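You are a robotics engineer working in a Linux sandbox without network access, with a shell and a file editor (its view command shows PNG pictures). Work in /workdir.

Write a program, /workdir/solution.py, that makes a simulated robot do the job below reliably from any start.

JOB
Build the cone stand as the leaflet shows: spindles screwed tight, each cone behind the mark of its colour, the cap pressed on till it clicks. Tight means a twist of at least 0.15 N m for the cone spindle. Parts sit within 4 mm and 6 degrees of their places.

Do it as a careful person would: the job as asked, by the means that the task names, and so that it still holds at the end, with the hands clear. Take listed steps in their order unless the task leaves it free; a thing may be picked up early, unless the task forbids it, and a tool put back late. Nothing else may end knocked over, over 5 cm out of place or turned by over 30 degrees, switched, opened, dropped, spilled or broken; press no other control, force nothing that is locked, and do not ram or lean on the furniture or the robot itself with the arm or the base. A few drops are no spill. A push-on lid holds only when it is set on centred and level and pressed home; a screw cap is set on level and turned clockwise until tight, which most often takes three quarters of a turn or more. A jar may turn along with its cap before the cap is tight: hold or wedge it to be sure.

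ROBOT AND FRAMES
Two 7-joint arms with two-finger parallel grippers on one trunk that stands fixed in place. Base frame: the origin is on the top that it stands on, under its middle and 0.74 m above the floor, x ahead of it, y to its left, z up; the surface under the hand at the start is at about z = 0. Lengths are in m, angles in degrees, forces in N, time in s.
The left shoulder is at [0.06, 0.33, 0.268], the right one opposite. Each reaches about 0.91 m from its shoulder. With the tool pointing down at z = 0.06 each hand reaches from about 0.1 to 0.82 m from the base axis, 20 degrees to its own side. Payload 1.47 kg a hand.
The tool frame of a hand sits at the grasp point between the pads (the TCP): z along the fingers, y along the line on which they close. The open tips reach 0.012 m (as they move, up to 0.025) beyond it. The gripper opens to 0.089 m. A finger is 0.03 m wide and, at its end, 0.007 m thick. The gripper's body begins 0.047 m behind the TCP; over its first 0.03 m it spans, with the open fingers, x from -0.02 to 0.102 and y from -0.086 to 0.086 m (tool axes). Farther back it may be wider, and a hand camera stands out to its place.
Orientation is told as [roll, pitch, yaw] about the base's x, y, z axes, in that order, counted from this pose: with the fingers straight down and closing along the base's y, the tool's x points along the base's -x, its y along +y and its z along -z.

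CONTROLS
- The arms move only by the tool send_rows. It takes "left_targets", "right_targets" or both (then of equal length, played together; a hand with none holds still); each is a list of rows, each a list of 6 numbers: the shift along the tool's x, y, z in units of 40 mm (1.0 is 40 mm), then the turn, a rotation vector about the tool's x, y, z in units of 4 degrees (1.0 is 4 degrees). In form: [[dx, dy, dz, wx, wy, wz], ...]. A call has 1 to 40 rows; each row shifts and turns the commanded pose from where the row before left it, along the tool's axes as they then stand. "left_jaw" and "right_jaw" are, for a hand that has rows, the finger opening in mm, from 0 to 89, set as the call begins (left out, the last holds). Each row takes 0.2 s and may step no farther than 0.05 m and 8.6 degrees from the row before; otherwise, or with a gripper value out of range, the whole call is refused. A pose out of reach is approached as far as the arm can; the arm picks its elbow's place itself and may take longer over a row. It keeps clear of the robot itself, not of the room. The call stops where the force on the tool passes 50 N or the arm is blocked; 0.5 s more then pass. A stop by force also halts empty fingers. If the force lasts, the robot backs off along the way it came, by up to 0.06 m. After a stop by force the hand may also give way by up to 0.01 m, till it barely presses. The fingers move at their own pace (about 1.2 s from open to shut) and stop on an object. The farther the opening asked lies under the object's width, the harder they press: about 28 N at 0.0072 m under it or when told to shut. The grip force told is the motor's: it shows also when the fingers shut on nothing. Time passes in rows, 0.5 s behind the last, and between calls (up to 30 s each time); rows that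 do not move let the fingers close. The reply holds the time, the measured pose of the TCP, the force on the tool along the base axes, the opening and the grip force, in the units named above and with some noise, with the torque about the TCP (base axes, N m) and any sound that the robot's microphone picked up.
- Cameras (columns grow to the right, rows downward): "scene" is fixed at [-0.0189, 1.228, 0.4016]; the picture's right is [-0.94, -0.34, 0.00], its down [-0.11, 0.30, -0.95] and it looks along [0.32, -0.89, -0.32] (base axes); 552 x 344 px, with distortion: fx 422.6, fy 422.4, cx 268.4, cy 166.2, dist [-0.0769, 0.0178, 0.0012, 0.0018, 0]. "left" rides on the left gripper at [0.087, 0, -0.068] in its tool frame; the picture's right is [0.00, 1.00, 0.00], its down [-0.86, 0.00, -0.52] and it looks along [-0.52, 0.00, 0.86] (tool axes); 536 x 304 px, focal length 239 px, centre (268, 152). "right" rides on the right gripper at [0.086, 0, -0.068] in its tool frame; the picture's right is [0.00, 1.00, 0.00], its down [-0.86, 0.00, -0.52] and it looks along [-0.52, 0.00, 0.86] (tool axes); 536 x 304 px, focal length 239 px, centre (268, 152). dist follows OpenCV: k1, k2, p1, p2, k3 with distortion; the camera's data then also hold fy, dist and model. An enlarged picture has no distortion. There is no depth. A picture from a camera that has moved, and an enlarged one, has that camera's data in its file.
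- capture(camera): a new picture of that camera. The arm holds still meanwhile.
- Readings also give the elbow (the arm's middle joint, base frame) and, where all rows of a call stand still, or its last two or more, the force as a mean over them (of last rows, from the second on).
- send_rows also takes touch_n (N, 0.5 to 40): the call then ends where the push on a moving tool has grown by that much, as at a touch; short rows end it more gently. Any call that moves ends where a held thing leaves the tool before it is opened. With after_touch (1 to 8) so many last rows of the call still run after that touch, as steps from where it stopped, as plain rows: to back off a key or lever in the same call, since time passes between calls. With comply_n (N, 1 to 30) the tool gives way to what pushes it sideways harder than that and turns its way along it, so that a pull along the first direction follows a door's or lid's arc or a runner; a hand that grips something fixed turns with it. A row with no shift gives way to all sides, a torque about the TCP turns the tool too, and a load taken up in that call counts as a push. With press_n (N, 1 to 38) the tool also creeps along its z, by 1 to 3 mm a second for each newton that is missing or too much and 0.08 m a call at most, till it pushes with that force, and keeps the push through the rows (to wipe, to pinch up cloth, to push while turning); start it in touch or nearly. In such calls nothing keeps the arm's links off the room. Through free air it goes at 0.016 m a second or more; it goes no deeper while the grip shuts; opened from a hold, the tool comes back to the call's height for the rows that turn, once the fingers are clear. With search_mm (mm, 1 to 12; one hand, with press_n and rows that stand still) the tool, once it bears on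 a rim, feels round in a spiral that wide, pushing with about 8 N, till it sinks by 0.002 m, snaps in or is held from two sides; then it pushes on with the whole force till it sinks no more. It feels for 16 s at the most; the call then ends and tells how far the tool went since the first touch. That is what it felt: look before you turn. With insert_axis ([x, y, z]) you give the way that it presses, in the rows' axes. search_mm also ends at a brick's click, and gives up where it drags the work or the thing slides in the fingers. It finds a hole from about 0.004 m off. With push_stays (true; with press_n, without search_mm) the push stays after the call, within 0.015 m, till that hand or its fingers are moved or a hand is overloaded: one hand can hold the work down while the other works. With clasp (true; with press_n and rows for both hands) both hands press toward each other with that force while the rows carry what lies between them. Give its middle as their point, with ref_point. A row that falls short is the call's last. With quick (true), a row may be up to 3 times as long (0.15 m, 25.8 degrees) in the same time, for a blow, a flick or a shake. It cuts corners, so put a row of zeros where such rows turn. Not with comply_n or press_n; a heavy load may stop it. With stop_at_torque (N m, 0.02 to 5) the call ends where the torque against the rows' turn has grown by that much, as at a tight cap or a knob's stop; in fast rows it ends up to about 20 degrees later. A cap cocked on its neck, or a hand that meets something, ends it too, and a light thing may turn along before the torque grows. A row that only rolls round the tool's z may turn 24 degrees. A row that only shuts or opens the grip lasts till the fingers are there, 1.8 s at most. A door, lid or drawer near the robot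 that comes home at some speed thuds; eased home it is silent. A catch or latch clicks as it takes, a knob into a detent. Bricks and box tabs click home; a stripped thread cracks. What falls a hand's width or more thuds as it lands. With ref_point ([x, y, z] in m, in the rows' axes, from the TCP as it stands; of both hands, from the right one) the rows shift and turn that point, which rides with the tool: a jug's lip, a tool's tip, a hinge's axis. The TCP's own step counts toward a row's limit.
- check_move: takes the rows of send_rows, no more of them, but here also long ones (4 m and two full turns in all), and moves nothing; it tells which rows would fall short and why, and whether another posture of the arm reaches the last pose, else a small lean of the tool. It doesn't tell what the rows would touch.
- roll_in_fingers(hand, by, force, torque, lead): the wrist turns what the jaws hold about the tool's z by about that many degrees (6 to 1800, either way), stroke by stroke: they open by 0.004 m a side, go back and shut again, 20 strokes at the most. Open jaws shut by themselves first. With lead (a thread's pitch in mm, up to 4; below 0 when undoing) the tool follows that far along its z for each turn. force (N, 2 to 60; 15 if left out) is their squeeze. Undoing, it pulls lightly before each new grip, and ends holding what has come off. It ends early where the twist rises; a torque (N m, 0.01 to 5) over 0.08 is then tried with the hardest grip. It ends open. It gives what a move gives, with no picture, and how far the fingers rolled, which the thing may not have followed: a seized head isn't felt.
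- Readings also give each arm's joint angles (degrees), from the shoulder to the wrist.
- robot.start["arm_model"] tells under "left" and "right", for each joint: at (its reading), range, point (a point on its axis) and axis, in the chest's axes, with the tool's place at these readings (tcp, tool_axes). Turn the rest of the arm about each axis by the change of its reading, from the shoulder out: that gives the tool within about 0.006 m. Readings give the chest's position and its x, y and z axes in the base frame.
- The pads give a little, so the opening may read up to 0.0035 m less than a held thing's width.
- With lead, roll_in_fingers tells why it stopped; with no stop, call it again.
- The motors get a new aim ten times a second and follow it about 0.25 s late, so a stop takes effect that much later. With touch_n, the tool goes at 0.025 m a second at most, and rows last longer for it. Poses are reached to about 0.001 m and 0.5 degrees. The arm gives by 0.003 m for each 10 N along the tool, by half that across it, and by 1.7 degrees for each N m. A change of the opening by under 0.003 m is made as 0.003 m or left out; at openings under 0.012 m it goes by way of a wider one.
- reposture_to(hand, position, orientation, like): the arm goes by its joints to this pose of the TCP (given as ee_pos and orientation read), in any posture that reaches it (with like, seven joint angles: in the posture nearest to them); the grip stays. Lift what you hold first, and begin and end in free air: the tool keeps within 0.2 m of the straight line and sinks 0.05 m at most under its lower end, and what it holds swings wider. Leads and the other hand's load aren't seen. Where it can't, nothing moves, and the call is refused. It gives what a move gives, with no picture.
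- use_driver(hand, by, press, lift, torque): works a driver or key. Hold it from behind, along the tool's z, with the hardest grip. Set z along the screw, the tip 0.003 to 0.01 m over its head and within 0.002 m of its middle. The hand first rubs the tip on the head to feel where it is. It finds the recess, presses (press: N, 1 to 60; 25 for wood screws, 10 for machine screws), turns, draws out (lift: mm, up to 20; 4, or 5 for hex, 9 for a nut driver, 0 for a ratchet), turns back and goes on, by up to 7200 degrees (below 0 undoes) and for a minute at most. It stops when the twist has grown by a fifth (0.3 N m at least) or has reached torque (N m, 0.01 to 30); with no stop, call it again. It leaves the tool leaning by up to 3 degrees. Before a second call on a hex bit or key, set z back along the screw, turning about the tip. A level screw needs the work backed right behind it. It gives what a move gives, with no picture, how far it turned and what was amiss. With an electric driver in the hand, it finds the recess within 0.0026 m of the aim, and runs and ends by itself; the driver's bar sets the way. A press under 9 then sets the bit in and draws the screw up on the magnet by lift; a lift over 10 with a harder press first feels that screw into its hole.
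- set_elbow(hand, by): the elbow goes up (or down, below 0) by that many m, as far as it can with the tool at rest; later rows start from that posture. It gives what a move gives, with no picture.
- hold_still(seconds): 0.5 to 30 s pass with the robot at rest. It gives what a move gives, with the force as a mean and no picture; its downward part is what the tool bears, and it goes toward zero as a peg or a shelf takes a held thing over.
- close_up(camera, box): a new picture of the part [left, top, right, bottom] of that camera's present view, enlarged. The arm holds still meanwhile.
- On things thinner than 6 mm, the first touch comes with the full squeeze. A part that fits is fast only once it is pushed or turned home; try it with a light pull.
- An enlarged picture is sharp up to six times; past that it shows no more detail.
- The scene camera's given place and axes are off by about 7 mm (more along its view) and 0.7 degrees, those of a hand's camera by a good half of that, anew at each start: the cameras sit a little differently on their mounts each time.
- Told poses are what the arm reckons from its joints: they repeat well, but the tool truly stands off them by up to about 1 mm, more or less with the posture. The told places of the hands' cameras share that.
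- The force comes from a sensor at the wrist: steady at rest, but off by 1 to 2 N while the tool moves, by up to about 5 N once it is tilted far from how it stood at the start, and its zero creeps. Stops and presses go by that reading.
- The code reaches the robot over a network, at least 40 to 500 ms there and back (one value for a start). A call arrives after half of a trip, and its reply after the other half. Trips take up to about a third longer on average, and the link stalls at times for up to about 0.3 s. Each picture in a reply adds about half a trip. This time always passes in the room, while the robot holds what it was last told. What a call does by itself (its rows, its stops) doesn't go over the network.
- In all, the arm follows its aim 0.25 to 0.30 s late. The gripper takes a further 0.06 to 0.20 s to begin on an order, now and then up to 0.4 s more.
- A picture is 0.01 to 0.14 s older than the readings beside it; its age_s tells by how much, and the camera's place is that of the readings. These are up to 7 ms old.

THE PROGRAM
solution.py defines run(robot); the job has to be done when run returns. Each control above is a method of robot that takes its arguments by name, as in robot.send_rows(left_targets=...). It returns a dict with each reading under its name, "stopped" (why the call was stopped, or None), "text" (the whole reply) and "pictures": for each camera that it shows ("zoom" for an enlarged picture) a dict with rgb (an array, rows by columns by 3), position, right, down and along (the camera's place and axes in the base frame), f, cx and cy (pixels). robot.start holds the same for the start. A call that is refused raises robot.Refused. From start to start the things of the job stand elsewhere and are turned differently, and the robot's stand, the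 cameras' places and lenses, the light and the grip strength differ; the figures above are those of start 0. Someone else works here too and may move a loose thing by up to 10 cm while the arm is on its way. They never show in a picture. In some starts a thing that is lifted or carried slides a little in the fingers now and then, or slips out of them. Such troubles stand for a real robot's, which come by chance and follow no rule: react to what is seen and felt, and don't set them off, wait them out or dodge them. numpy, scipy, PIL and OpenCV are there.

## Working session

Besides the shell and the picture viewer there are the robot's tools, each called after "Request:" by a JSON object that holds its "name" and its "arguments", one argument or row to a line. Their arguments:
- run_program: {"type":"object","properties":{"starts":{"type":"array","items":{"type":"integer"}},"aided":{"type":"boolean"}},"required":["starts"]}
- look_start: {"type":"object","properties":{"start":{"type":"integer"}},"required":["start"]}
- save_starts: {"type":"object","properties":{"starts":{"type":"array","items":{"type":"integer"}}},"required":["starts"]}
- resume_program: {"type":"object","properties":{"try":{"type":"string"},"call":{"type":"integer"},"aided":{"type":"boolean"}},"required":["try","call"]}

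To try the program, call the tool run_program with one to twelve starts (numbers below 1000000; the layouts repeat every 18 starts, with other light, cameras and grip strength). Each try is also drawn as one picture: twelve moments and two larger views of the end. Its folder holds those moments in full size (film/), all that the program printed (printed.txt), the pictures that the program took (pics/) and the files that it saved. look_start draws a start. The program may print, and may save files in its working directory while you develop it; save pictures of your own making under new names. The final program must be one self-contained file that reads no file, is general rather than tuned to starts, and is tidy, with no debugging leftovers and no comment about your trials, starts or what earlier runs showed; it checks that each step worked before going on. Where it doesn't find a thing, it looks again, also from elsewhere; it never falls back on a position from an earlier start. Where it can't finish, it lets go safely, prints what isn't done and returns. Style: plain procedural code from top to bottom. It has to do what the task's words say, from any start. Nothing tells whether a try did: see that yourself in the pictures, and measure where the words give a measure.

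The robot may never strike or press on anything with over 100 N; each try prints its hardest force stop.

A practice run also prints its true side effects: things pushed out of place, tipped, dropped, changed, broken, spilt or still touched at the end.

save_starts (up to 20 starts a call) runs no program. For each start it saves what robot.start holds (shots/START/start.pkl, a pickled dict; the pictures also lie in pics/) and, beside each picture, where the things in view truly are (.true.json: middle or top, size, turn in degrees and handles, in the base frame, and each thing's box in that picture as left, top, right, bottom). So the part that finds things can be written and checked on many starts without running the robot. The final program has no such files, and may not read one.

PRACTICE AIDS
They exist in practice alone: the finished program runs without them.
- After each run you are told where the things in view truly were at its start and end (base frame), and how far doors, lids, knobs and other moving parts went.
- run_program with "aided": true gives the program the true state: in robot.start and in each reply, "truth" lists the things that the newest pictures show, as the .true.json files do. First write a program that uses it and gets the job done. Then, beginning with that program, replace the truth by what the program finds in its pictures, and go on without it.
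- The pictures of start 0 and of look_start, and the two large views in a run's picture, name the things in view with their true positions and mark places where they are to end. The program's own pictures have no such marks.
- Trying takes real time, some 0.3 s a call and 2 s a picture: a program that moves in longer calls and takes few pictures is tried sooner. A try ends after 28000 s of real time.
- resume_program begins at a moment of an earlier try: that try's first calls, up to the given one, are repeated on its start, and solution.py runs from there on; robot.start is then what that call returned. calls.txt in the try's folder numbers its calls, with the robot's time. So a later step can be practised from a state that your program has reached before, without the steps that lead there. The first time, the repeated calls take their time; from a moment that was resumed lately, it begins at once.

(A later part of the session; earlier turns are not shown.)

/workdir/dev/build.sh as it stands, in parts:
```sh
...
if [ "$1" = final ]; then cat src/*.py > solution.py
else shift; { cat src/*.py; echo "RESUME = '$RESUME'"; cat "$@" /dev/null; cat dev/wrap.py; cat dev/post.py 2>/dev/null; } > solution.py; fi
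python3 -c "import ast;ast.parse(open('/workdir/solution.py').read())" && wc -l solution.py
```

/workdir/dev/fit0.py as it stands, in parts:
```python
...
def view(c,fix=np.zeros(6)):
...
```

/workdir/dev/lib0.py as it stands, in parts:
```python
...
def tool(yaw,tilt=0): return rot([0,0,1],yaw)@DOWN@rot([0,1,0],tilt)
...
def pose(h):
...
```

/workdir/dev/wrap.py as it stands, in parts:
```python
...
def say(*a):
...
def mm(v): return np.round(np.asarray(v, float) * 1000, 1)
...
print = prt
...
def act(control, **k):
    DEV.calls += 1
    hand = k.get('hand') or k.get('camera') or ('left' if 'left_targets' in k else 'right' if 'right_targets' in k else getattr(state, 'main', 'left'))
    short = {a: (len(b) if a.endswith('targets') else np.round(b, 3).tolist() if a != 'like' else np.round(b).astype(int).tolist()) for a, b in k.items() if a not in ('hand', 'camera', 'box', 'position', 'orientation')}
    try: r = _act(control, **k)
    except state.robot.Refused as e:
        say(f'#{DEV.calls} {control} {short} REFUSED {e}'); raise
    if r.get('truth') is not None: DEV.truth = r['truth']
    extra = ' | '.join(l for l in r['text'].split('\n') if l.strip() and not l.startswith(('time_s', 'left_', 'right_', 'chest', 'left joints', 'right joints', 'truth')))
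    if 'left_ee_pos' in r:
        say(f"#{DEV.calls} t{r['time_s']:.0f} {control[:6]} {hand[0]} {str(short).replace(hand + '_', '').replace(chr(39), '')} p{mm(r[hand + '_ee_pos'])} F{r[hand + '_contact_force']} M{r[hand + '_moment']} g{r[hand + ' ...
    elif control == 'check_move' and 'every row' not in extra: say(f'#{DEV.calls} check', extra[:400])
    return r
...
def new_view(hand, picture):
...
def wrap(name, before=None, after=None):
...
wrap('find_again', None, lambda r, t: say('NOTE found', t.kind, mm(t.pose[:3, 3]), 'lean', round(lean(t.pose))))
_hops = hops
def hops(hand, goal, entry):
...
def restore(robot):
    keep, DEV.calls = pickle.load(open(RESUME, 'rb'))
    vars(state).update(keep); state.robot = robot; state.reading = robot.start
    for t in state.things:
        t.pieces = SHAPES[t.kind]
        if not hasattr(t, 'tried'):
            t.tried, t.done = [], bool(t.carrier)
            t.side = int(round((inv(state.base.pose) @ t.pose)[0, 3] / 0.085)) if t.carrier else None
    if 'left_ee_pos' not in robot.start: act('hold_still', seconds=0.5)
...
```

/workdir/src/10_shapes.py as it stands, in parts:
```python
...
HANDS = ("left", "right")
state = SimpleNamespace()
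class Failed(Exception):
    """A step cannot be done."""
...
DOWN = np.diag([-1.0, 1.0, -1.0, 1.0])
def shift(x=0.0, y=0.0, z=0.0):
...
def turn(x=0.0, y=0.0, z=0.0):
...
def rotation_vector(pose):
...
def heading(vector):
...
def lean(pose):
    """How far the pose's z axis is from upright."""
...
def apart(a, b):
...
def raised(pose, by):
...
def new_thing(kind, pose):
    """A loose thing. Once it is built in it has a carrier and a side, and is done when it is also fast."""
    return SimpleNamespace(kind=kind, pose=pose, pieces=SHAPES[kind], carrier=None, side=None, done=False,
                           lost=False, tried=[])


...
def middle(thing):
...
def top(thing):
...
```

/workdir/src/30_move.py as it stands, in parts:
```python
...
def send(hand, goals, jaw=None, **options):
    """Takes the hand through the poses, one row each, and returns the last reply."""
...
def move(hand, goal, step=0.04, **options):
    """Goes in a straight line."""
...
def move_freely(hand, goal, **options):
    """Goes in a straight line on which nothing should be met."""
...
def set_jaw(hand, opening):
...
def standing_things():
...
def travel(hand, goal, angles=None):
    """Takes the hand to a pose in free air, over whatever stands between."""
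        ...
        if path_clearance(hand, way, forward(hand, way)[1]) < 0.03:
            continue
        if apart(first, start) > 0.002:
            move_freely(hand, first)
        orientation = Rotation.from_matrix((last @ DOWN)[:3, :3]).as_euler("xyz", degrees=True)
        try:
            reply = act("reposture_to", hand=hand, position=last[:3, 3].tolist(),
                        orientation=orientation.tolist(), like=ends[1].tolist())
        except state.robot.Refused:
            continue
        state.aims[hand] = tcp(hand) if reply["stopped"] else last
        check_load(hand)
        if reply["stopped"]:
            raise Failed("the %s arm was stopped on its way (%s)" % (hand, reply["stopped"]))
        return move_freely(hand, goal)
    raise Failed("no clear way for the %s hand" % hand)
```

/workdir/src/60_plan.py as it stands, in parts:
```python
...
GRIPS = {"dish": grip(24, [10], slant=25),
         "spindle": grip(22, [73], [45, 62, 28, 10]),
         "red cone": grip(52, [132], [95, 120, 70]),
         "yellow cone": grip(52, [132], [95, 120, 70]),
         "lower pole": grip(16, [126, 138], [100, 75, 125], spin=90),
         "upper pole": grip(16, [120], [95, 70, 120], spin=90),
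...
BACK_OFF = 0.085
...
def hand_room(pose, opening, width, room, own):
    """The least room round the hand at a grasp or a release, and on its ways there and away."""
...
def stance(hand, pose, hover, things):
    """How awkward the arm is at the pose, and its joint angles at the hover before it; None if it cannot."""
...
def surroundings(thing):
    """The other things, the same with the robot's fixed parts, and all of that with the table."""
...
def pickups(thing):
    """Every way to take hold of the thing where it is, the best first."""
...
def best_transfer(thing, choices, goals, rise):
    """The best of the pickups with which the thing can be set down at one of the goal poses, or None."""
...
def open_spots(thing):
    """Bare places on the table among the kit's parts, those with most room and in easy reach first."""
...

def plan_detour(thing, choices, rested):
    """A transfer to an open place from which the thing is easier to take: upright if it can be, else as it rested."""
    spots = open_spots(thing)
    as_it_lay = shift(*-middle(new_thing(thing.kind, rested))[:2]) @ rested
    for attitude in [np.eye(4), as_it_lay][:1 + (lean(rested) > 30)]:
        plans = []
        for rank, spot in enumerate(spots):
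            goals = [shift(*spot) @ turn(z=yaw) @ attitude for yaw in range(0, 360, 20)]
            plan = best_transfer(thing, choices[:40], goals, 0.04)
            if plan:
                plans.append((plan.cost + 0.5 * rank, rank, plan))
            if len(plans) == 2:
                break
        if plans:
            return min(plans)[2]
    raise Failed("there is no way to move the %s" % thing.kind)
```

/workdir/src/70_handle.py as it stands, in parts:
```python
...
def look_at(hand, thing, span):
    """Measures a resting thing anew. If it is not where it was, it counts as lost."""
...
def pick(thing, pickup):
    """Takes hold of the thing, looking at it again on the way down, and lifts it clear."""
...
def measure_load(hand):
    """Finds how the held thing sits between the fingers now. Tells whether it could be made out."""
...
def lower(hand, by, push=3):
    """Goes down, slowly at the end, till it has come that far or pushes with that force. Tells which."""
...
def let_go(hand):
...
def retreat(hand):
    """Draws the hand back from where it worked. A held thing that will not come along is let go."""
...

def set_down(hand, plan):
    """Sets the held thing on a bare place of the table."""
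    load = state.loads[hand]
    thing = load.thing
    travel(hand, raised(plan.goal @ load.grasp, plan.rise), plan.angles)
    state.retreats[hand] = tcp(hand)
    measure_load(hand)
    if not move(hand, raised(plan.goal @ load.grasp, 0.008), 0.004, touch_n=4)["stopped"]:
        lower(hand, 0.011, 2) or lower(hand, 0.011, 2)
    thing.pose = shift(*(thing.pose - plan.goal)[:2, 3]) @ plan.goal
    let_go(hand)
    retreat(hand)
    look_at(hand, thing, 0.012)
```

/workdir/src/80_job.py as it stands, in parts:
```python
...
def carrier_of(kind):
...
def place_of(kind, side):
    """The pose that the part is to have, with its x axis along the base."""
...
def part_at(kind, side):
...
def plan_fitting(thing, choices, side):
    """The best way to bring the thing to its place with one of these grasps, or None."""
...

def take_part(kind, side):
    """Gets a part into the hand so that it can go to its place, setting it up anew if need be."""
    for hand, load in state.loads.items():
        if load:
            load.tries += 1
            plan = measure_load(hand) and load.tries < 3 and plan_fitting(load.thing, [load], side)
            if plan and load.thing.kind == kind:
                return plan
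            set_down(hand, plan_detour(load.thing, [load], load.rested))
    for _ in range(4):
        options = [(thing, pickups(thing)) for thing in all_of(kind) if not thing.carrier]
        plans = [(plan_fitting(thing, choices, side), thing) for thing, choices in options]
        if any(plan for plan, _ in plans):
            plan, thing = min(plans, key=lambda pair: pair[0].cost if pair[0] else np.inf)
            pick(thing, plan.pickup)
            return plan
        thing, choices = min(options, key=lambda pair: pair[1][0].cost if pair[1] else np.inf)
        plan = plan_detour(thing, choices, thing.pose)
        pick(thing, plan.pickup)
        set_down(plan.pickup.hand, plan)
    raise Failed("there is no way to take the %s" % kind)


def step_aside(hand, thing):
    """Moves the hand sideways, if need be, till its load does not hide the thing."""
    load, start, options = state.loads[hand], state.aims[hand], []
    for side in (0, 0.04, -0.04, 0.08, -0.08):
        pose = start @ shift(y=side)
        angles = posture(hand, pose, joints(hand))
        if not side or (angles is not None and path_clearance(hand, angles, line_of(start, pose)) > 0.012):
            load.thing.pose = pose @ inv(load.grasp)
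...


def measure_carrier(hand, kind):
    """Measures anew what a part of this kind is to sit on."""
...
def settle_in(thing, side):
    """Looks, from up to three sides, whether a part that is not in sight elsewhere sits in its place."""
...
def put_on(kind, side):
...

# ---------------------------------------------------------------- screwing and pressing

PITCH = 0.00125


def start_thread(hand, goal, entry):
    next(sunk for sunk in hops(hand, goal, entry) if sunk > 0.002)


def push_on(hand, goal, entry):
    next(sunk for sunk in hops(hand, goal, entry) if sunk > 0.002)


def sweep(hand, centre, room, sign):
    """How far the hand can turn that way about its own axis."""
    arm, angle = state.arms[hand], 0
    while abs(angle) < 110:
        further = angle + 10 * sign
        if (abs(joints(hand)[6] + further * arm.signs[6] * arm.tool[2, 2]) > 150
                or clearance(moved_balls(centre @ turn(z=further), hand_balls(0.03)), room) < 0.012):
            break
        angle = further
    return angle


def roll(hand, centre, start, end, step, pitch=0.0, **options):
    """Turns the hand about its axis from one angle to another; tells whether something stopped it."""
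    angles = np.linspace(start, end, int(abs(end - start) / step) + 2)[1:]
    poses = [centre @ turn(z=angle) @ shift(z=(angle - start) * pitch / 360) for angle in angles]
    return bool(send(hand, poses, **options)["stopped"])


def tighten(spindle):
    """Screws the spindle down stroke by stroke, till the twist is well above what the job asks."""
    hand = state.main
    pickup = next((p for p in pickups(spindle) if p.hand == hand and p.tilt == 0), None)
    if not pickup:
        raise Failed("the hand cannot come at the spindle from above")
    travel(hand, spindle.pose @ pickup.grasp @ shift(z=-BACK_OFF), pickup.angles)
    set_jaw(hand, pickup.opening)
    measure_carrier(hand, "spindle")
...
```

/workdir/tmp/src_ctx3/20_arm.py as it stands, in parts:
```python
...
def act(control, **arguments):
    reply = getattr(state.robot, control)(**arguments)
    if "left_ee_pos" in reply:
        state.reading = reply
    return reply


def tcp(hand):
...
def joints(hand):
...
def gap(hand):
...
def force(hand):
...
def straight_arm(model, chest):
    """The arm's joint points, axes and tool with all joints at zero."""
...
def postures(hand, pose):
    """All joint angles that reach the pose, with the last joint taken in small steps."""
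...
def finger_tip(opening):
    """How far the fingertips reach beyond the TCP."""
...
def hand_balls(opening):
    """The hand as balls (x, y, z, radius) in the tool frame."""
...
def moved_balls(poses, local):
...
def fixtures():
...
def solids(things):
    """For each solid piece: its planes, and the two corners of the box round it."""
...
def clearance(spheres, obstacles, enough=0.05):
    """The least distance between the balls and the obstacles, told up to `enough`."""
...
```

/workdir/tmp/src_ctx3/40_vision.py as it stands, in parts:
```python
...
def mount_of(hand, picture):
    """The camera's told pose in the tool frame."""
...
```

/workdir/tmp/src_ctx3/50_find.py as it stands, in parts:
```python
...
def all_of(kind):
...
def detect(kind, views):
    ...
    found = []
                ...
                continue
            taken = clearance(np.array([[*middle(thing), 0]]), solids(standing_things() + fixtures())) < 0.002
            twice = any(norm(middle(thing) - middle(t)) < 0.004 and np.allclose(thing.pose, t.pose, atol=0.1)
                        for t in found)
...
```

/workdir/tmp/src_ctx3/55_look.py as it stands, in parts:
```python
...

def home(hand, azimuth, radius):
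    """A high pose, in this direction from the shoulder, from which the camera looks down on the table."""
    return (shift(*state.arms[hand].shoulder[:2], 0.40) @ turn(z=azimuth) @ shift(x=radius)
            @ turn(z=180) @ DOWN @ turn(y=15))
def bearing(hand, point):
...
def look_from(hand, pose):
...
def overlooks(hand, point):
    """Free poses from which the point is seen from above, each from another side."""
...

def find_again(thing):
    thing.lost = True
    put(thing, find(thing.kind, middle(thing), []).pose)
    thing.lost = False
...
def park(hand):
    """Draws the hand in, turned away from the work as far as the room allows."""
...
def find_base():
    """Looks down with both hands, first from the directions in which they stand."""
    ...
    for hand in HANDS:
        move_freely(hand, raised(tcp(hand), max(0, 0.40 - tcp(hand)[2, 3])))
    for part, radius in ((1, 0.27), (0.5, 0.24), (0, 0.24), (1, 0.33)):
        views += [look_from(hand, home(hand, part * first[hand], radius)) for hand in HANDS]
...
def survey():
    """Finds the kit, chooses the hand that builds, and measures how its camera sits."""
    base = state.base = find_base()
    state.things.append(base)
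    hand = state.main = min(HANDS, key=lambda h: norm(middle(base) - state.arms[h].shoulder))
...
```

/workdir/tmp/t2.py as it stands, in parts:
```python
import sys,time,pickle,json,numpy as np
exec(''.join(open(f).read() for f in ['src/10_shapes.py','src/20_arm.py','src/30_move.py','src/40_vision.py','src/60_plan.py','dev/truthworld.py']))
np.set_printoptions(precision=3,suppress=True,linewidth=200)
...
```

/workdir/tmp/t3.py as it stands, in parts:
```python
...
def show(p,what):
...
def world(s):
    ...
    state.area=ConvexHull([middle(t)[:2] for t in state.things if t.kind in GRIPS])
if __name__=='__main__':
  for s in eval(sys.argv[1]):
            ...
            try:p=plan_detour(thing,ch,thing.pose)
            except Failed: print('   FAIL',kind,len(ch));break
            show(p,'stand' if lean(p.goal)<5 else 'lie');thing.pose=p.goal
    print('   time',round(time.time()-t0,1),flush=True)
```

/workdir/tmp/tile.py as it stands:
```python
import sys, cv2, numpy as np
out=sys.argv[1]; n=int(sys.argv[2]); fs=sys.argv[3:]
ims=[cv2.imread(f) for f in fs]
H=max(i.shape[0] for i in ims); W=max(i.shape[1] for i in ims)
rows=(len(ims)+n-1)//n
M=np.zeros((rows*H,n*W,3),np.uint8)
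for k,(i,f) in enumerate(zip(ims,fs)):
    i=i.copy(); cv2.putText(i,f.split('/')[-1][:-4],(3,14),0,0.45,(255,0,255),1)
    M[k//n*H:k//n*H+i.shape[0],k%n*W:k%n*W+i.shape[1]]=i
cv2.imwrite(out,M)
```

```bash
cd /workdir; python3 - <<'EOF'
def sub(path, old, new):
    s=open(path).read()
    assert s.count(old)==1, (path, old)
    open(path,'w').write(s.replace(old,new))
def cut(path, start, end, new):
    s=open(path).read()
    i=s.index(start); j=s.index(end,i) if end else len(s)
    open(path,'w').write(s[:i]+new+s[j:])

sub('src/20_arm.py','''    reply = getattr(state.robot, control)(**arguments)
''','''    try:
        reply = getattr(state.robot, control)(**arguments)
    except state.robot.Refused as refusal:
        raise Failed("the robot refused: %s" % refusal) from refusal
''')
sub('src/30_move.py','''        except state.robot.Refused:
''','''        except Failed:
''')
sub('src/10_shapes.py','''lost=False, tried=[])''','''lost=False, tried=[], detours=0)''')
sub('src/50_find.py','''            taken = clearance(np.array([[*middle(thing), 0]]), solids(standing_things() + fixtures())) < 0.002
''','''            spot = np.array([[*middle(thing), 0]])
            taken = kind != "base" and clearance(spot, solids(standing_things() + fixtures())) < 0.002
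''')
sub('src/55_look.py','''def find_again(thing):
    thing.lost = True
''','''def rise(hand):
    """Goes straight up, above everything on the table."""
    if tcp(hand)[2, 3] < HIGH - 0.01:
        move(hand, raised(tcp(hand), HIGH - tcp(hand)[2, 3]))


def find_again(thing):
    for hand in HANDS:
        rise(hand)
''')
sub('src/55_look.py','''def home(hand''','''HIGH = 0.40


def home(hand''')
sub('src/55_look.py','''shoulder[:2], 0.40) @''','''shoulder[:2], HIGH) @''')
sub('src/55_look.py','''        move_freely(hand, raised(tcp(hand), max(0, 0.40 - tcp(hand)[2, 3])))
''','''        rise(hand)
''')
sub('src/55_look.py','''    base = state.base = find_base()
''','''    state.things = []
    base = state.base = find_base()
''')
cut('src/60_plan.py','def plan_detour',None,'''def plan_detour(thing, choices, rested):
    """A transfer to an open place from which the thing is easier to take, or None.

    It is stood upright there or, if it lay, laid down again with its top toward the arm.
    """
    as_it_lay = turn(z=-heading(rested[:, 2])) @ shift(*-middle(new_thing(thing.kind, rested))[:2]) @ rested
    plans = []
    for rank, spot in enumerate(open_spots(thing)):
        inward = bearing(state.main, np.r_[spot, 0]) + 180
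        ways = [(np.eye(4), range(0, 360, 20), 0)]
        if lean(rested) > 30:
            ways += [(as_it_lay, inward + np.arange(-30, 31, 15), 2.5 + 3 * thing.detours),
                     (as_it_lay, inward + np.arange(50, 311, 20), 6 + 3 * thing.detours)]
        for attitude, yaws, extra in ways:
            plan = best_transfer(thing, choices[:40], [shift(*spot) @ turn(z=yaw) @ attitude for yaw in yaws], 0.04)
            if plan:
                plan.cost += extra + 0.4 * rank
                plans.append(plan)
        if plans and rank > 1:
            break
    return min(plans, key=lambda plan: plan.cost, default=None)


''')
cut('src/70_handle.py','def set_down(hand, plan)',None,'''def set_down(hand, plan):
    """Sets the held thing on a bare place of the table."""
    load = state.loads[hand]
    thing = load.thing
    travel(hand, raised(plan.goal @ load.grasp, plan.rise), plan.angles)
    state.retreats[hand] = tcp(hand)
    measure_load(hand)
    if not move(hand, raised(plan.goal @ load.grasp, 0.008), 0.004, touch_n=4)["stopped"]:
        if not lower(hand, 0.011, 2):
            lower(hand, 0.011, 2)
    thing.pose = shift(*(thing.pose - plan.goal)[:2, 3]) @ plan.goal
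    thing.detours += 1
    let_go(hand)
    retreat(hand)
    look_at(hand, thing, 0.012)


def put_aside(hand):
    """Frees the hand: what it holds goes to an open place or, failing that, back to where it was taken."""
    load = state.loads[hand]
    if load:
        back = SimpleNamespace(goal=load.rested, rise=0.04, angles=None)
        set_down(hand, plan_detour(load.thing, [load], load.rested) or back)


''')
cut('src/80_job.py','def take_part','def step_aside','''def make_room(kind):
    """Moves a part to an open place now if the hand could not come at it once the cones stand on the base."""
    thing = all_of(kind)[0]
    cones = [new_thing("red cone", place_of("red cone", side)) for side in (-1, 1)]
    state.things += cones
    later = pickups(thing)
    del state.things[-2:]
    if not later or later[0].cost > 6:
        plan = plan_detour(thing, pickups(thing), thing.pose)
        if plan and (not later or plan.cost < later[0].cost):
            pick(thing, plan.pickup)
            set_down(plan.pickup.hand, plan)


def take_part(kind, side):
    """Gets a part into the hand so that it can go to its place, setting it up anew if that is easier."""
    for hand, load in state.loads.items():
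        if load:
            load.tries += 1
            plan = measure_load(hand) and load.tries < 3 and plan_fitting(load.thing, [load], side)
            if plan and plan.cost < 6 and load.thing.kind == kind:
                return plan
            put_aside(hand)
    for _ in range(4):
        options = [(thing, pickups(thing)) for thing in all_of(kind) if not thing.carrier and not thing.lost]
        plans = [(plan.cost, thing, plan, True) for thing, choices in options
                 for plan in [plan_fitting(thing, choices, side)] if plan]
        if all(cost > 5 for cost, *_ in plans):
            plans += [(plan.cost + 1 + 2 * thing.detours, thing, plan, False) for thing, choices in options
                      for plan in [plan_detour(thing, choices, thing.pose)] if plan]
        if not plans:
            break
        _, thing, plan, is_direct = min(plans, key=lambda entry: entry[0])
        pick(thing, plan.pickup)
        if is_direct:
            return plan
        set_down(plan.pickup.hand, plan)
    raise Failed("there is no way to take the %s" % kind)


''')
cut('src/80_job.py','# ---------------------------------------------------------------- screwing',None,'''# ---------------------------------------------------------------- screwing and pressing

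PITCH = 0.00125
TIGHT = 0.15


def start_thread(hand, goal, entry):
    """Sets the held spindle over its stud, where the thread keeps it upright."""
    next(sunk for sunk in hops(hand, goal, entry) if sunk > 0.002)
    lower(hand, 0.003)


def sweep(hand, centre, room, sign):
    """How far the hand can turn that way about its own axis."""
    arm, angle = state.arms[hand], 0
    while abs(angle) < 110:
        further = angle + 10 * sign
        if (abs(joints(hand)[6] + further * arm.signs[6] * arm.tool[2, 2]) > 150
                or clearance(moved_balls(centre @ turn(z=further), hand_balls(0.03)), room) < 0.012):
            break
        angle = further
    return angle


def roll(hand, centre, end, step, pitch=0.0, **options):
    """Turns the hand about its axis to this angle from the centre pose. Tells whether something stopped it."""
    start = rotation_vector(inv(centre) @ state.aims[hand])[2]
    poses = [centre @ turn(z=angle) @ shift(z=(angle - start) * pitch / 360)
             for angle in np.linspace(start, end, int(abs(end - start) / step) + 2)]
    return bool(send(hand, poses, **options)["stopped"])


def twist(hand):
    return state.reading[hand + "_moment"][2]


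def pull_tight(hand, rest):
    """Turns on in small steps. Returns the twist that two of the readings reached."""
    twists = [0, 0]
    for _ in range(14):
        send(hand, [state.aims[hand] @ turn(z=3)])
        twists = sorted(twists + [twist(hand) - rest])
        if twists[-2] > 1.6 * TIGHT:
            break
    return twists[-2]


def tighten(spindle):
    """Screws the spindle down stroke by stroke, till the twist is well above what the job asks."""
    hand = state.main
    pickup = next((p for p in pickups(spindle) if p.hand == hand and p.tilt == 0), None)
    if not pickup:
        raise Failed("the hand cannot come at the spindle from above")
    spindle.tried.append(spindle.pose @ pickup.grasp)
    travel(hand, spindle.pose @ pickup.grasp @ shift(z=-BACK_OFF), pickup.angles)
    set_jaw(hand, pickup.opening)
    measure_carrier(hand, "spindle")
    centre, state.retreats[hand] = spindle.pose @ pickup.grasp, tcp(hand)
    if move(hand, centre, 0.005, touch_n=5)["stopped"] or apart(tcp(hand), centre) > 0.003:
        raise Failed("the fingers met something on the way to the spindle")
    first, last = (sweep(hand, centre, surroundings(spindle)[2], sign) for sign in (-1, 1))
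    turned, is_down, wanted = 0, False, 1.4 * TIGHT
    while last - first > 45 and turned < 4000:
        roll(hand, centre, first, 23)
        act("hold_still", seconds=0.5)
        rest, reached = twist(hand), 0
        set_jaw(hand, 0)
        if gap(hand) < 0.012:
            spindle.carrier, spindle.lost = None, True
            raise Failed("the spindle is not between the fingers")
        if is_down:
            reached, wanted = pull_tight(hand, rest), max(wanted - 0.01, 1.1 * TIGHT)
            is_down = reached > TIGHT / 2
        else:
            is_down = roll(hand, centre, last, 14, PITCH, stop_at_torque=0.1)
        turned += last - first
        set_jaw(hand, 0.028)
        state.retreats[hand] = tcp(hand) @ shift(z=-BACK_OFF)
        if reached > wanted:
            print("spindle tight at %.2f N m" % reached)
            return retreat(hand)
    raise Failed("the spindle does not get tight")


def has_clicked():
    sounds = [line for line in state.reading["text"].splitlines() if line.startswith("heard")]
    return any("snap" in line or "click" in line for line in sounds)


def push_down(hand, thing, most):
    """Pushes down millimetre by millimetre, up to that force. A click marks the thing as done."""
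    rest = force(hand)[2]
    for _ in range(30):
        send(hand, [raised(state.aims[hand], -0.001)])
        thing.done |= has_clicked()
        if force(hand)[2] - rest > (min(most, 12) if thing.done else most):
            break
    send(hand, [raised(tcp(hand), 0.0005)])


def push_on(hand, goal, entry):
    """Sets the held cap on the pole's tip and pushes it as hard as the fingers hold it."""
    cap = state.loads[hand].thing
    for sunk in hops(hand, goal, entry):
        if sunk > 0.0015:
            push_down(hand, cap, 15)
            if cap.done or cap.pose[2, 3] - goal[2, 3] < entry / 2:
                return


def press_home(cap):
    """Presses on the cap with the shut fingertips till it clicks."""
    hand = state.main
    yaw = bearing(hand, middle(cap)) + 180
    over = shift(*middle(cap)[:2], top(cap) + finger_tip(0) + 0.01) @ turn(z=yaw) @ DOWN
    travel(hand, raised(over, 0.04))
    set_jaw(hand, 0)
    state.retreats[hand] = tcp(hand)
    move(hand, over, 0.005, touch_n=3)
    lower(hand, 0.009)
    push_down(hand, cap, 32)
    retreat(hand)
    if not cap.done:
        raise Failed("no click was heard")


# ---------------------------------------------------------------- the job

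def begin(robot):
    vars(state).clear()
    state.robot, state.reading, state.things, state.greys = robot, robot.start, [], {}
    state.loads, state.retreats = dict.fromkeys(HANDS), dict.fromkeys(HANDS)
    state.aims = {hand: tcp(hand) for hand in HANDS}
    state.arms = {hand: straight_arm(robot.start["arm_model"][hand], robot.start["chest position"]) for hand in HANDS}
    state.mounts = {hand: mount_of(hand, robot.start["pictures"][hand]) for hand in HANDS}
    state.lenses = {hand: new_view(hand, robot.start["pictures"][hand]) for hand in HANDS}
    state.red_side = 1


def open_steps():
    """The leaflet's steps that are not done yet, in its order."""
    steps = [("dish", -1), ("dish", 1), ("spindle", -1), ("spindle", 1), ("yellow cone", -state.red_side),
             ("red cone", state.red_side), ("lower pole", 0), ("upper pole", 0), ("bar", 0), ("cap", 0)]
    return [step for step in steps if not (part_at(*step) and part_at(*step).done)]


def recover(kind, side=None):
    """Takes the hands out of the work, and finds the base and the parts of this kind again if they are lost."""
    for hand in HANDS:
        if state.retreats[hand] is not None and not state.loads[hand]:
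            set_jaw(hand, max(gap(hand), 0.03))
        retreat(hand)
    for thing in [state.base] + all_of(kind):
        may_be_in = thing.kind == kind and side is not None and not part_at(kind, side)
        if thing.lost and not (may_be_in and settle_in(thing, side)):
            find_again(thing)


def prepare(kind):
    recover(kind)
    for hand in HANDS:
        put_aside(hand)
    make_room(kind)


def do_step(kind, side):
    recover(kind, side)
    if not part_at(kind, side):
        put_on(kind, side)
    part = part_at(kind, side)
    if kind == "spindle":
        tighten(part)
    if kind == "cap" and not part.done:
        press_home(part)
    part.done = True


def persist(tries, action, *arguments):
    """Does the action, beginning anew when it fails. Tells whether it was done."""
    for _ in range(tries):
        try:
            action(*arguments)
            return True
        except Failed as trouble:
            print("Trouble: %s." % trouble)
    return False


def inspect():
    """Looks over the stand. A part that is not seen in its place counts as not done."""
    hand = state.main
    views = [look_from(hand, pose) for pose in itertools.islice(overlooks(hand, middle(state.base)), 3)]
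    for part in state.things:
        if part.carrier:
            sightings = [match_resting(new_thing(part.kind, part.pose), view, 0.004) for view in views]
            supports = [sighting.support for sighting in sightings if sighting.share > 0.3]
            if supports and max(supports) < 0.3:
                part.carrier, part.lost, part.done = None, True, False


def stand_back(hand):
    """Lets go of what is still held and takes the hand clear of the work."""
    retreat(hand)
    put_aside(hand)
    rise(hand)
    if hand == state.main:
        park(hand)


def build():
    for _ in range(2):
        while open_steps():
            if not persist(8, do_step, *open_steps()[0]):
                return
        persist(2, inspect)
        if not open_steps():
            return


def run(robot):
    begin(robot)
    if persist(3, survey):
        for kind in ("bar", "cap"):
            persist(3, prepare, kind)
        build()
        for hand in HANDS:
            persist(3, stand_back, hand)
    for kind, side in open_steps():
        print("Not done: the %s%s." % (kind, ("", " on the second stud", " on the first stud")[side]))
''')
s=open('dev/wrap.py').read()
s=s.replace("    except state.robot.Refused as e:","    except Failed as e:")
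s=s.replace("        if not hasattr(t, 'tried'):","        t.detours = getattr(t, 'detours', 0)\n        if not hasattr(t, 'tried'):")
s=s.replace("_hops = hops","""wrap('pull_tight', None, lambda r, h, rest: say('NOTE twist', round(r, 3), 'rest', rest))
wrap('sweep', None, lambda r, *a: say('   stroke', r))
_match_resting = match_resting
def match_resting(thing, view, span=0.012):
    s = _match_resting(thing, view, span)
    if span == 0.004 and view.f < 250: say('NOTE inspect', view.n, thing.kind, 'sup', round(s.support, 2), 'share', round(s.share, 2), mm(thing.pose[:3, 3]))
    return s
_hops = hops""")
open('dev/wrap.py','w').write(s)

s=open('tmp/t3.py').read()
i=s.index("if __name__")
s=s[:i]+'''def pick(t,p):
    global thing
    thing=t;state.loads[p.hand]=None
def set_down(h,p):
    show(p,'stand' if lean(p.goal)<5 else 'lie');thing.pose=p.goal;thing.detours+=1
if __name__=='__main__':
  for s in eval(sys.argv[1]):
    world(s)
    print('layout',s,[(t.kind,mm(middle(t)[:2]).round().tolist(),round(lean(t.pose))) for t in state.things if t.kind in('spindle','cap')]);t0=time.time()
    make_room('bar');make_room('cap')
    for kind,side in open_steps():
        try:p=take_part(kind,side)
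        except Failed as e: print('   FAIL',e);continue
        if p.cost>3.2 or lean(thing.pose)>30:show(p,'direct')
        thing.pose,thing.carrier,thing.side=p.goal,carrier_of(kind),side
        if kind=='spindle':
            q=[c for c in pickups(thing) if c.hand==state.main and c.tilt==0]
            if not q or q[0].cost>3:print('      tighten',q and (round(q[0].cost,1),q[0].angles.round()))
    print('   time',round(time.time()-t0,1),flush=True)
'''
open('tmp/t3.py','w').write(s)
EOF
(python3 tmp/t3.py "[1,3,5,6,7,8,9]" > tmp/o1.txt 2>&1 & python3 tmp/t3.py "[10,11,12,13,15,16,17]" > tmp/o2.txt 2>&1; wait); cat tmp/o1.txt tmp/o2.txt | sed -E 's/ +/ /g; s/\[ /[/g' | cut -c1-210
```

```text
layout 1 [('spindle', [270.0, 245.0], 0), ('spindle', [330.0, 259.0], 94), ('cap', [109.0, 260.0], 0)]
 spindle direct l cost 5.9/7.6 tilt -65 slant 29 roll 0 tip 62 open 38 q [153 36 -106 152 11 54 110] -> [-53 2 5 141 20 99 14] 
 cap direct l cost 2.0/3.3 tilt -45 slant 45 roll 0 tip 14 open 41 q [71 -4 -13 151 -2 78 0] -> [-40 -12 -3 108 6 129 9] 
 time 38.5
layout 3 [('spindle', [199.0, 198.0], 0), ('spindle', [314.0, 221.0], 94), ('cap', [235.0, 247.0], 0)]
 spindle direct l cost 3.4/4.8 tilt -55 slant 39 roll 0 tip 44 open 38 q [137 41 -85 140 12 65 120] -> [-47 -6 2 147 20 91 15] 
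 time 35.3
layout 5 [('spindle', [267.0, 187.0], 0), ('spindle', [337.0, 203.0], 94), ('cap', [69.0, 237.0], 0)]
 spindle lie l cost 6.9/10.9 tilt 90 slant 20 roll -20 tip 10 open 38 q [39 -45 -8 177 -35 41 -22] -> [-65 14 1 127 24 50 126] [310.7 692.5]
 spindle direct l cost 3.7/5.3 tilt -65 slant 29 roll 0 tip 44 open 38 q [-63 -17 0 164 62 18 -92] -> [53 2 -8 145 -23 95 -14] 
 time 43.4
layout 6 [('spindle', [248.0, 243.0], 94), ('spindle', [322.0, 243.0], 0), ('cap', [190.0, 264.0], 0)]
 spindle direct l cost 3.8/5.1 tilt -55 slant 39 roll 0 tip 44 open 38 q [149 49 -92 146 23 73 120] -> [-22 -1 -12 142 13 94 10] 
 time 40.0
layout 7 [('spindle', [242.0, 254.0], 94), ('spindle', [303.0, 247.0], 0), ('cap', [117.0, 251.0], 0)]
 spindle lie l cost 1.8/4.4 tilt -105 slant 11 roll 0 tip 46 open 38 q [11 -38 0 169 8 58 36] -> [-69 16 0 123 0 52 0] [234.1 779.2]
 spindle direct l cost 3.4/5.2 tilt -65 slant 29 roll 0 tip 44 open 38 q [-69 -12 0 168 0 -5 0] -> [26 -4 12 152 -28 92 -16] 
 cap direct l cost 1.8/3.2 tilt -30 slant 30 roll 0 tip 8 open 41 q [50 -26 0 164 1 73 2] -> [-57 -32 -1 121 16 115 36] 
 time 41.6
layout 8 [('spindle', [254.0, -362.0], 94), ('spindle', [205.0, -414.0], 0), ('cap', [109.0, -258.0], 0)]
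 spindle lie r cost 0.9/3.6 tilt -105 slant 11 roll 0 tip 46 open 38 q [-13 -34 -1 166 3 58 15] -> [76 19 0 119 0 53 0] [180.4 154. ]
 spindle direct r cost 3.8/5.3 tilt -65 slant 29 roll 0 tip 62 open 38 q [76 -12 0 169 0 -5 0] -> [52 9 2 132 -16 103 -10] 
 FAIL there is no way to take the cap
 time 44.7
layout 9 [('spindle', [135.0, 183.0], 0), ('spindle', [277.0, 175.0], 94), ('cap', [198.0, 157.0], 0)]
 spindle lie l cost 1.7/4.3 tilt -90 slant 4 roll 0 tip 62 open 38 q [39 -41 0 172 -3 45 30] -> [43 -21 0 170 0 28 0] [309.4 93.4]
 spindle lie l cost 0.1/5.7 tilt -90 slant 4 roll 0 tip 45 open 38 q [43 -28 0 165 0 39 0] -> [43 -17 0 167 0 27 0] [309.4 93.4]
 spindle direct l cost 7.6/12.7 tilt 65 slant 35 roll -20 tip 10 open 30 q [20 -37 7 178 66 33 111] -> [151 54 -83 155 11 77 123] 
 time 46.6
layout 10 [('spindle', [423.0, -273.0], 94), ('spindle', [495.0, -251.0], 94), ('cap', [288.0, -386.0], 0)]
 spindle direct r cost 2.7/4.1 tilt -65 slant 29 roll 0 tip 44 open 38 q [-119 32 103 154 -4 35 -88] -> [78 24 -2 114 -17 105 -14] 
 spindle direct r cost 5.1/6.6 tilt -65 slant 29 roll 0 tip 62 open 38 q [-33 34 35 98 0 75 -138] -> [-1 21 1 115 23 105 18] 
 time 43.3
layout 11 [('spindle', [235.0, 210.0], 0), ('spindle', [201.0, 116.0], 94), ('cap', [147.0, 213.0], 0)]
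 spindle direct l cost 2.8/4.4 tilt -65 slant 29 roll 0 tip 44 open 38 q [42 -40 54 167 4 48 102] -> [53 2 -9 145 -23 95 -14] 
 bar direct l cost 3.0/3.3 tilt 0 slant 0 roll 0 tip 12 open 40 q [-37 0 62 136 0 44 -70] -> [-22 -55 0 132 0 104 68] 
 time 35.9
layout 12 [('spindle', [254.0, 235.0], 94), ('spindle', [332.0, 240.0], 94), ('cap', [149.0, 218.0], 0)]
 spindle lie l cost 0.5/3.1 tilt -105 slant 11 roll 0 tip 46 open 38 q [28 -28 0 162 -2 57 -6] -> [-65 16 0 124 0 52 0] [266.3 764.8]
 spindle direct l cost 3.5/4.7 tilt -65 slant 29 roll 0 tip 44 open 38 q [-65 -12 0 168 0 -5 0] -> [-63 26 2 111 8 108 7] 
 spindle lie l cost 6.1/9.0 tilt -120 slant 26 roll 0 tip 10 open 30 q [7 0 35 137 -18 65 -29] -> [-65 34 0 95 0 78 0] [266.3 764.8]
 spindle direct l cost 3.5/5.2 tilt -65 slant 29 roll 0 tip 44 open 38 q [-65 -12 0 168 0 -5 0] -> [26 -4 12 152 -28 92 -16] 
 time 51.6
layout 13 [('spindle', [247.0, 210.0], 94), ('spindle', [343.0, 250.0], 94), ('cap', [292.0, 234.0], 0)]
 spindle lie l cost 1.1/3.7 tilt -105 slant 11 roll 0 tip 46 open 38 q [43 -34 2 167 -9 54 -46] -> [-66 16 0 123 0 52 0] [260.6 771.1]
 spindle direct l cost 3.4/4.5 tilt -65 slant 29 roll 0 tip 44 open 38 q [-66 -11 0 168 0 -5 0] -> [-52 27 1 109 -1 109 0] 
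 spindle lie l cost 9.9/13.9 tilt 90 slant 20 roll -20 tip 10 open 30 q [-47 -38 47 160 -136 -34 56] -> [-72 20 0 119 23 53 128] [279.5 755.6]
 spindle direct l cost 4.0/5.6 tilt -65 slant 29 roll 0 tip 62 open 38 q [-65 -13 -7 159 60 18 -92] -> [-55 2 7 142 20 99 14] 
 time 50.6
layout 15 [('spindle', [231.0, 250.0], 94), ('spindle', [329.0, 204.0], 0), ('cap', [194.0, 192.0], 0)]
 spindle lie l cost 2.2/4.9 tilt -105 slant 11 roll 0 tip 46 open 38 q [14 -41 -1 170 8 59 38] -> [-64 16 0 123 0 52 0] [269.6 764.7]
 spindle direct l cost 3.4/5.2 tilt -65 slant 29 roll 0 tip 44 open 38 q [-64 -12 0 168 0 -5 0] -> [26 -4 12 152 -28 92 -16] 
 time 41.4
layout 16 [('spindle', [248.0, 258.0], 93), ('spindle', [321.0, 259.0], 94), ('cap', [176.0, 216.0], 0)]
 spindle lie l cost 3.1/6.0 tilt -120 slant 26 roll 0 tip 47 open 38 q [43 -29 1 167 -34 51 -58] -> [-65 28 0 105 0 73 0] [263. 766.]
 spindle direct l cost 3.5/4.7 tilt -65 slant 29 roll 0 tip 44 open 38 q [-65 -12 0 168 0 -5 0] -> [-63 26 2 111 8 108 7] 
 spindle lie l cost 4.0/6.6 tilt -90 slant 3 roll 0 tip 62 open 38 q [-27 -61 53 168 46 71 141] -> [-65 5 0 142 0 30 0] [263. 766.]
 spindle direct l cost 3.3/5.0 tilt -65 slant 28 roll 0 tip 44 open 38 q [-65 -12 0 168 0 -3 0] -> [26 -4 12 152 -28 92 -16] 
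 time 54.2
layout 17 [('spindle', [226.0, 203.0], 0), ('spindle', [309.0, 178.0], 94), ('cap', [82.0, 230.0], 0)]
 spindle direct l cost 3.0/4.6 tilt -65 slant 29 roll 0 tip 44 open 38 q [-2 -33 65 158 3 47 105] -> [53 2 -8 145 -23 95 -14] 
 bar direct l cost 4.3/5.1 tilt -20 slant 20 roll 0 tip 5 open 40 q [30 -55 37 172 43 80 24] -> [-45 -46 0 129 15 111 48] 
 time 37.5
```

```bash
cd /workdir; cat > tmp/t4.py <<'EOF'
__name__='x'
exec(open('/workdir/tmp/t3.py').read())
world(8)
thing=all_of('cap')[0];print(thing.pose[:3,3]);spec=GRIPS['cap']
things, others, room = surroundings(thing);own=solids([thing])
for tilt in (-45,-40,-35,-30,-20,20,30,45):
  for spin in range(0,360,20):
    frame = shift(z=.013) @ turn(z=spin) @ DOWN @ turn(y=tilt)
    for depth in (0.008,0.0055,0.003,0.001,-0.001):
        pose=thing.pose@frame@shift(z=depth-finger_tip(spec.width))
        r=hand_room(pose,0.033,spec.width,room,own)
        if r>0.0012:
            print(tilt,round(heading(-pose[:,2])),depth,round(r*1e3,1),[(h,len(postures(h,pose)),(lambda a:a and (round(a.cost,1),a.angles.round()))(stance(h,pose,pose@shift(z=-BACK_OFF),things))) for h in HANDS]);break
EOF
python3 tmp/t4.py
```

```text
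[ 0.109 -0.258  0.   ]
-35 69 0.003 3.2 [('left', 454, (np.float64(3.1), array([ 67.,  14.,  17., 131.,  71.,  13.,  84.]))), ('right', 321, (np.float64(0.2), array([ 64., -20.,   1., 161.,  -2.,  74.,  -3.])))]
-30 69 0.0055 1.9 [('left', 351, (np.float64(2.2), array([ 79.,  14.,   4., 130.,  54.,  16., 102.]))), ('right', 326, (np.float64(1.4), array([ 65., -29.,  -1., 166.,  -3.,  74.,  -3.])))]
45 29 -0.001 1.7 [('left', 232, (np.float64(1.4), array([ 10.,  52.,  63., 112.,   1.,  38., -92.]))), ('right', 334, (np.float64(2.8), array([ -58.,   75.,   93.,  147.,  -41.,  102., -120.])))]
45 49 0.001 2.4 [('left', 356, (np.float64(2.1), array([  2.,  48.,  68., 132.,  -0.,  12., -75.]))), ('right', 327, (np.float64(2.9), array([ -41.,   82.,   93.,  145.,  -45.,  110., -120.])))]
45 69 0.001 2.1 [('left', 602, (np.float64(3.2), array([  -5.,   62.,   70.,  132., -105.,   14.,   30.]))), ('right', 333, (np.float64(3.0), array([ -26.,   89.,   94.,  144.,  -48.,  118., -120.])))]
```

```bash
cd /workdir; ls shots/8/pics; python3 tmp/tile.py tmp/a.png 2 shots/8/pics/000_scene.png shots/8/pics/000_right.png shots/8/pics/000_left.png shots/10/pics/000_scene.png
```

```text
000_left.json
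000_left.png
000_left.true.json
000_right.json
000_right.png
000_right.true.json
000_scene.json
000_scene.png
000_scene.true.json
```

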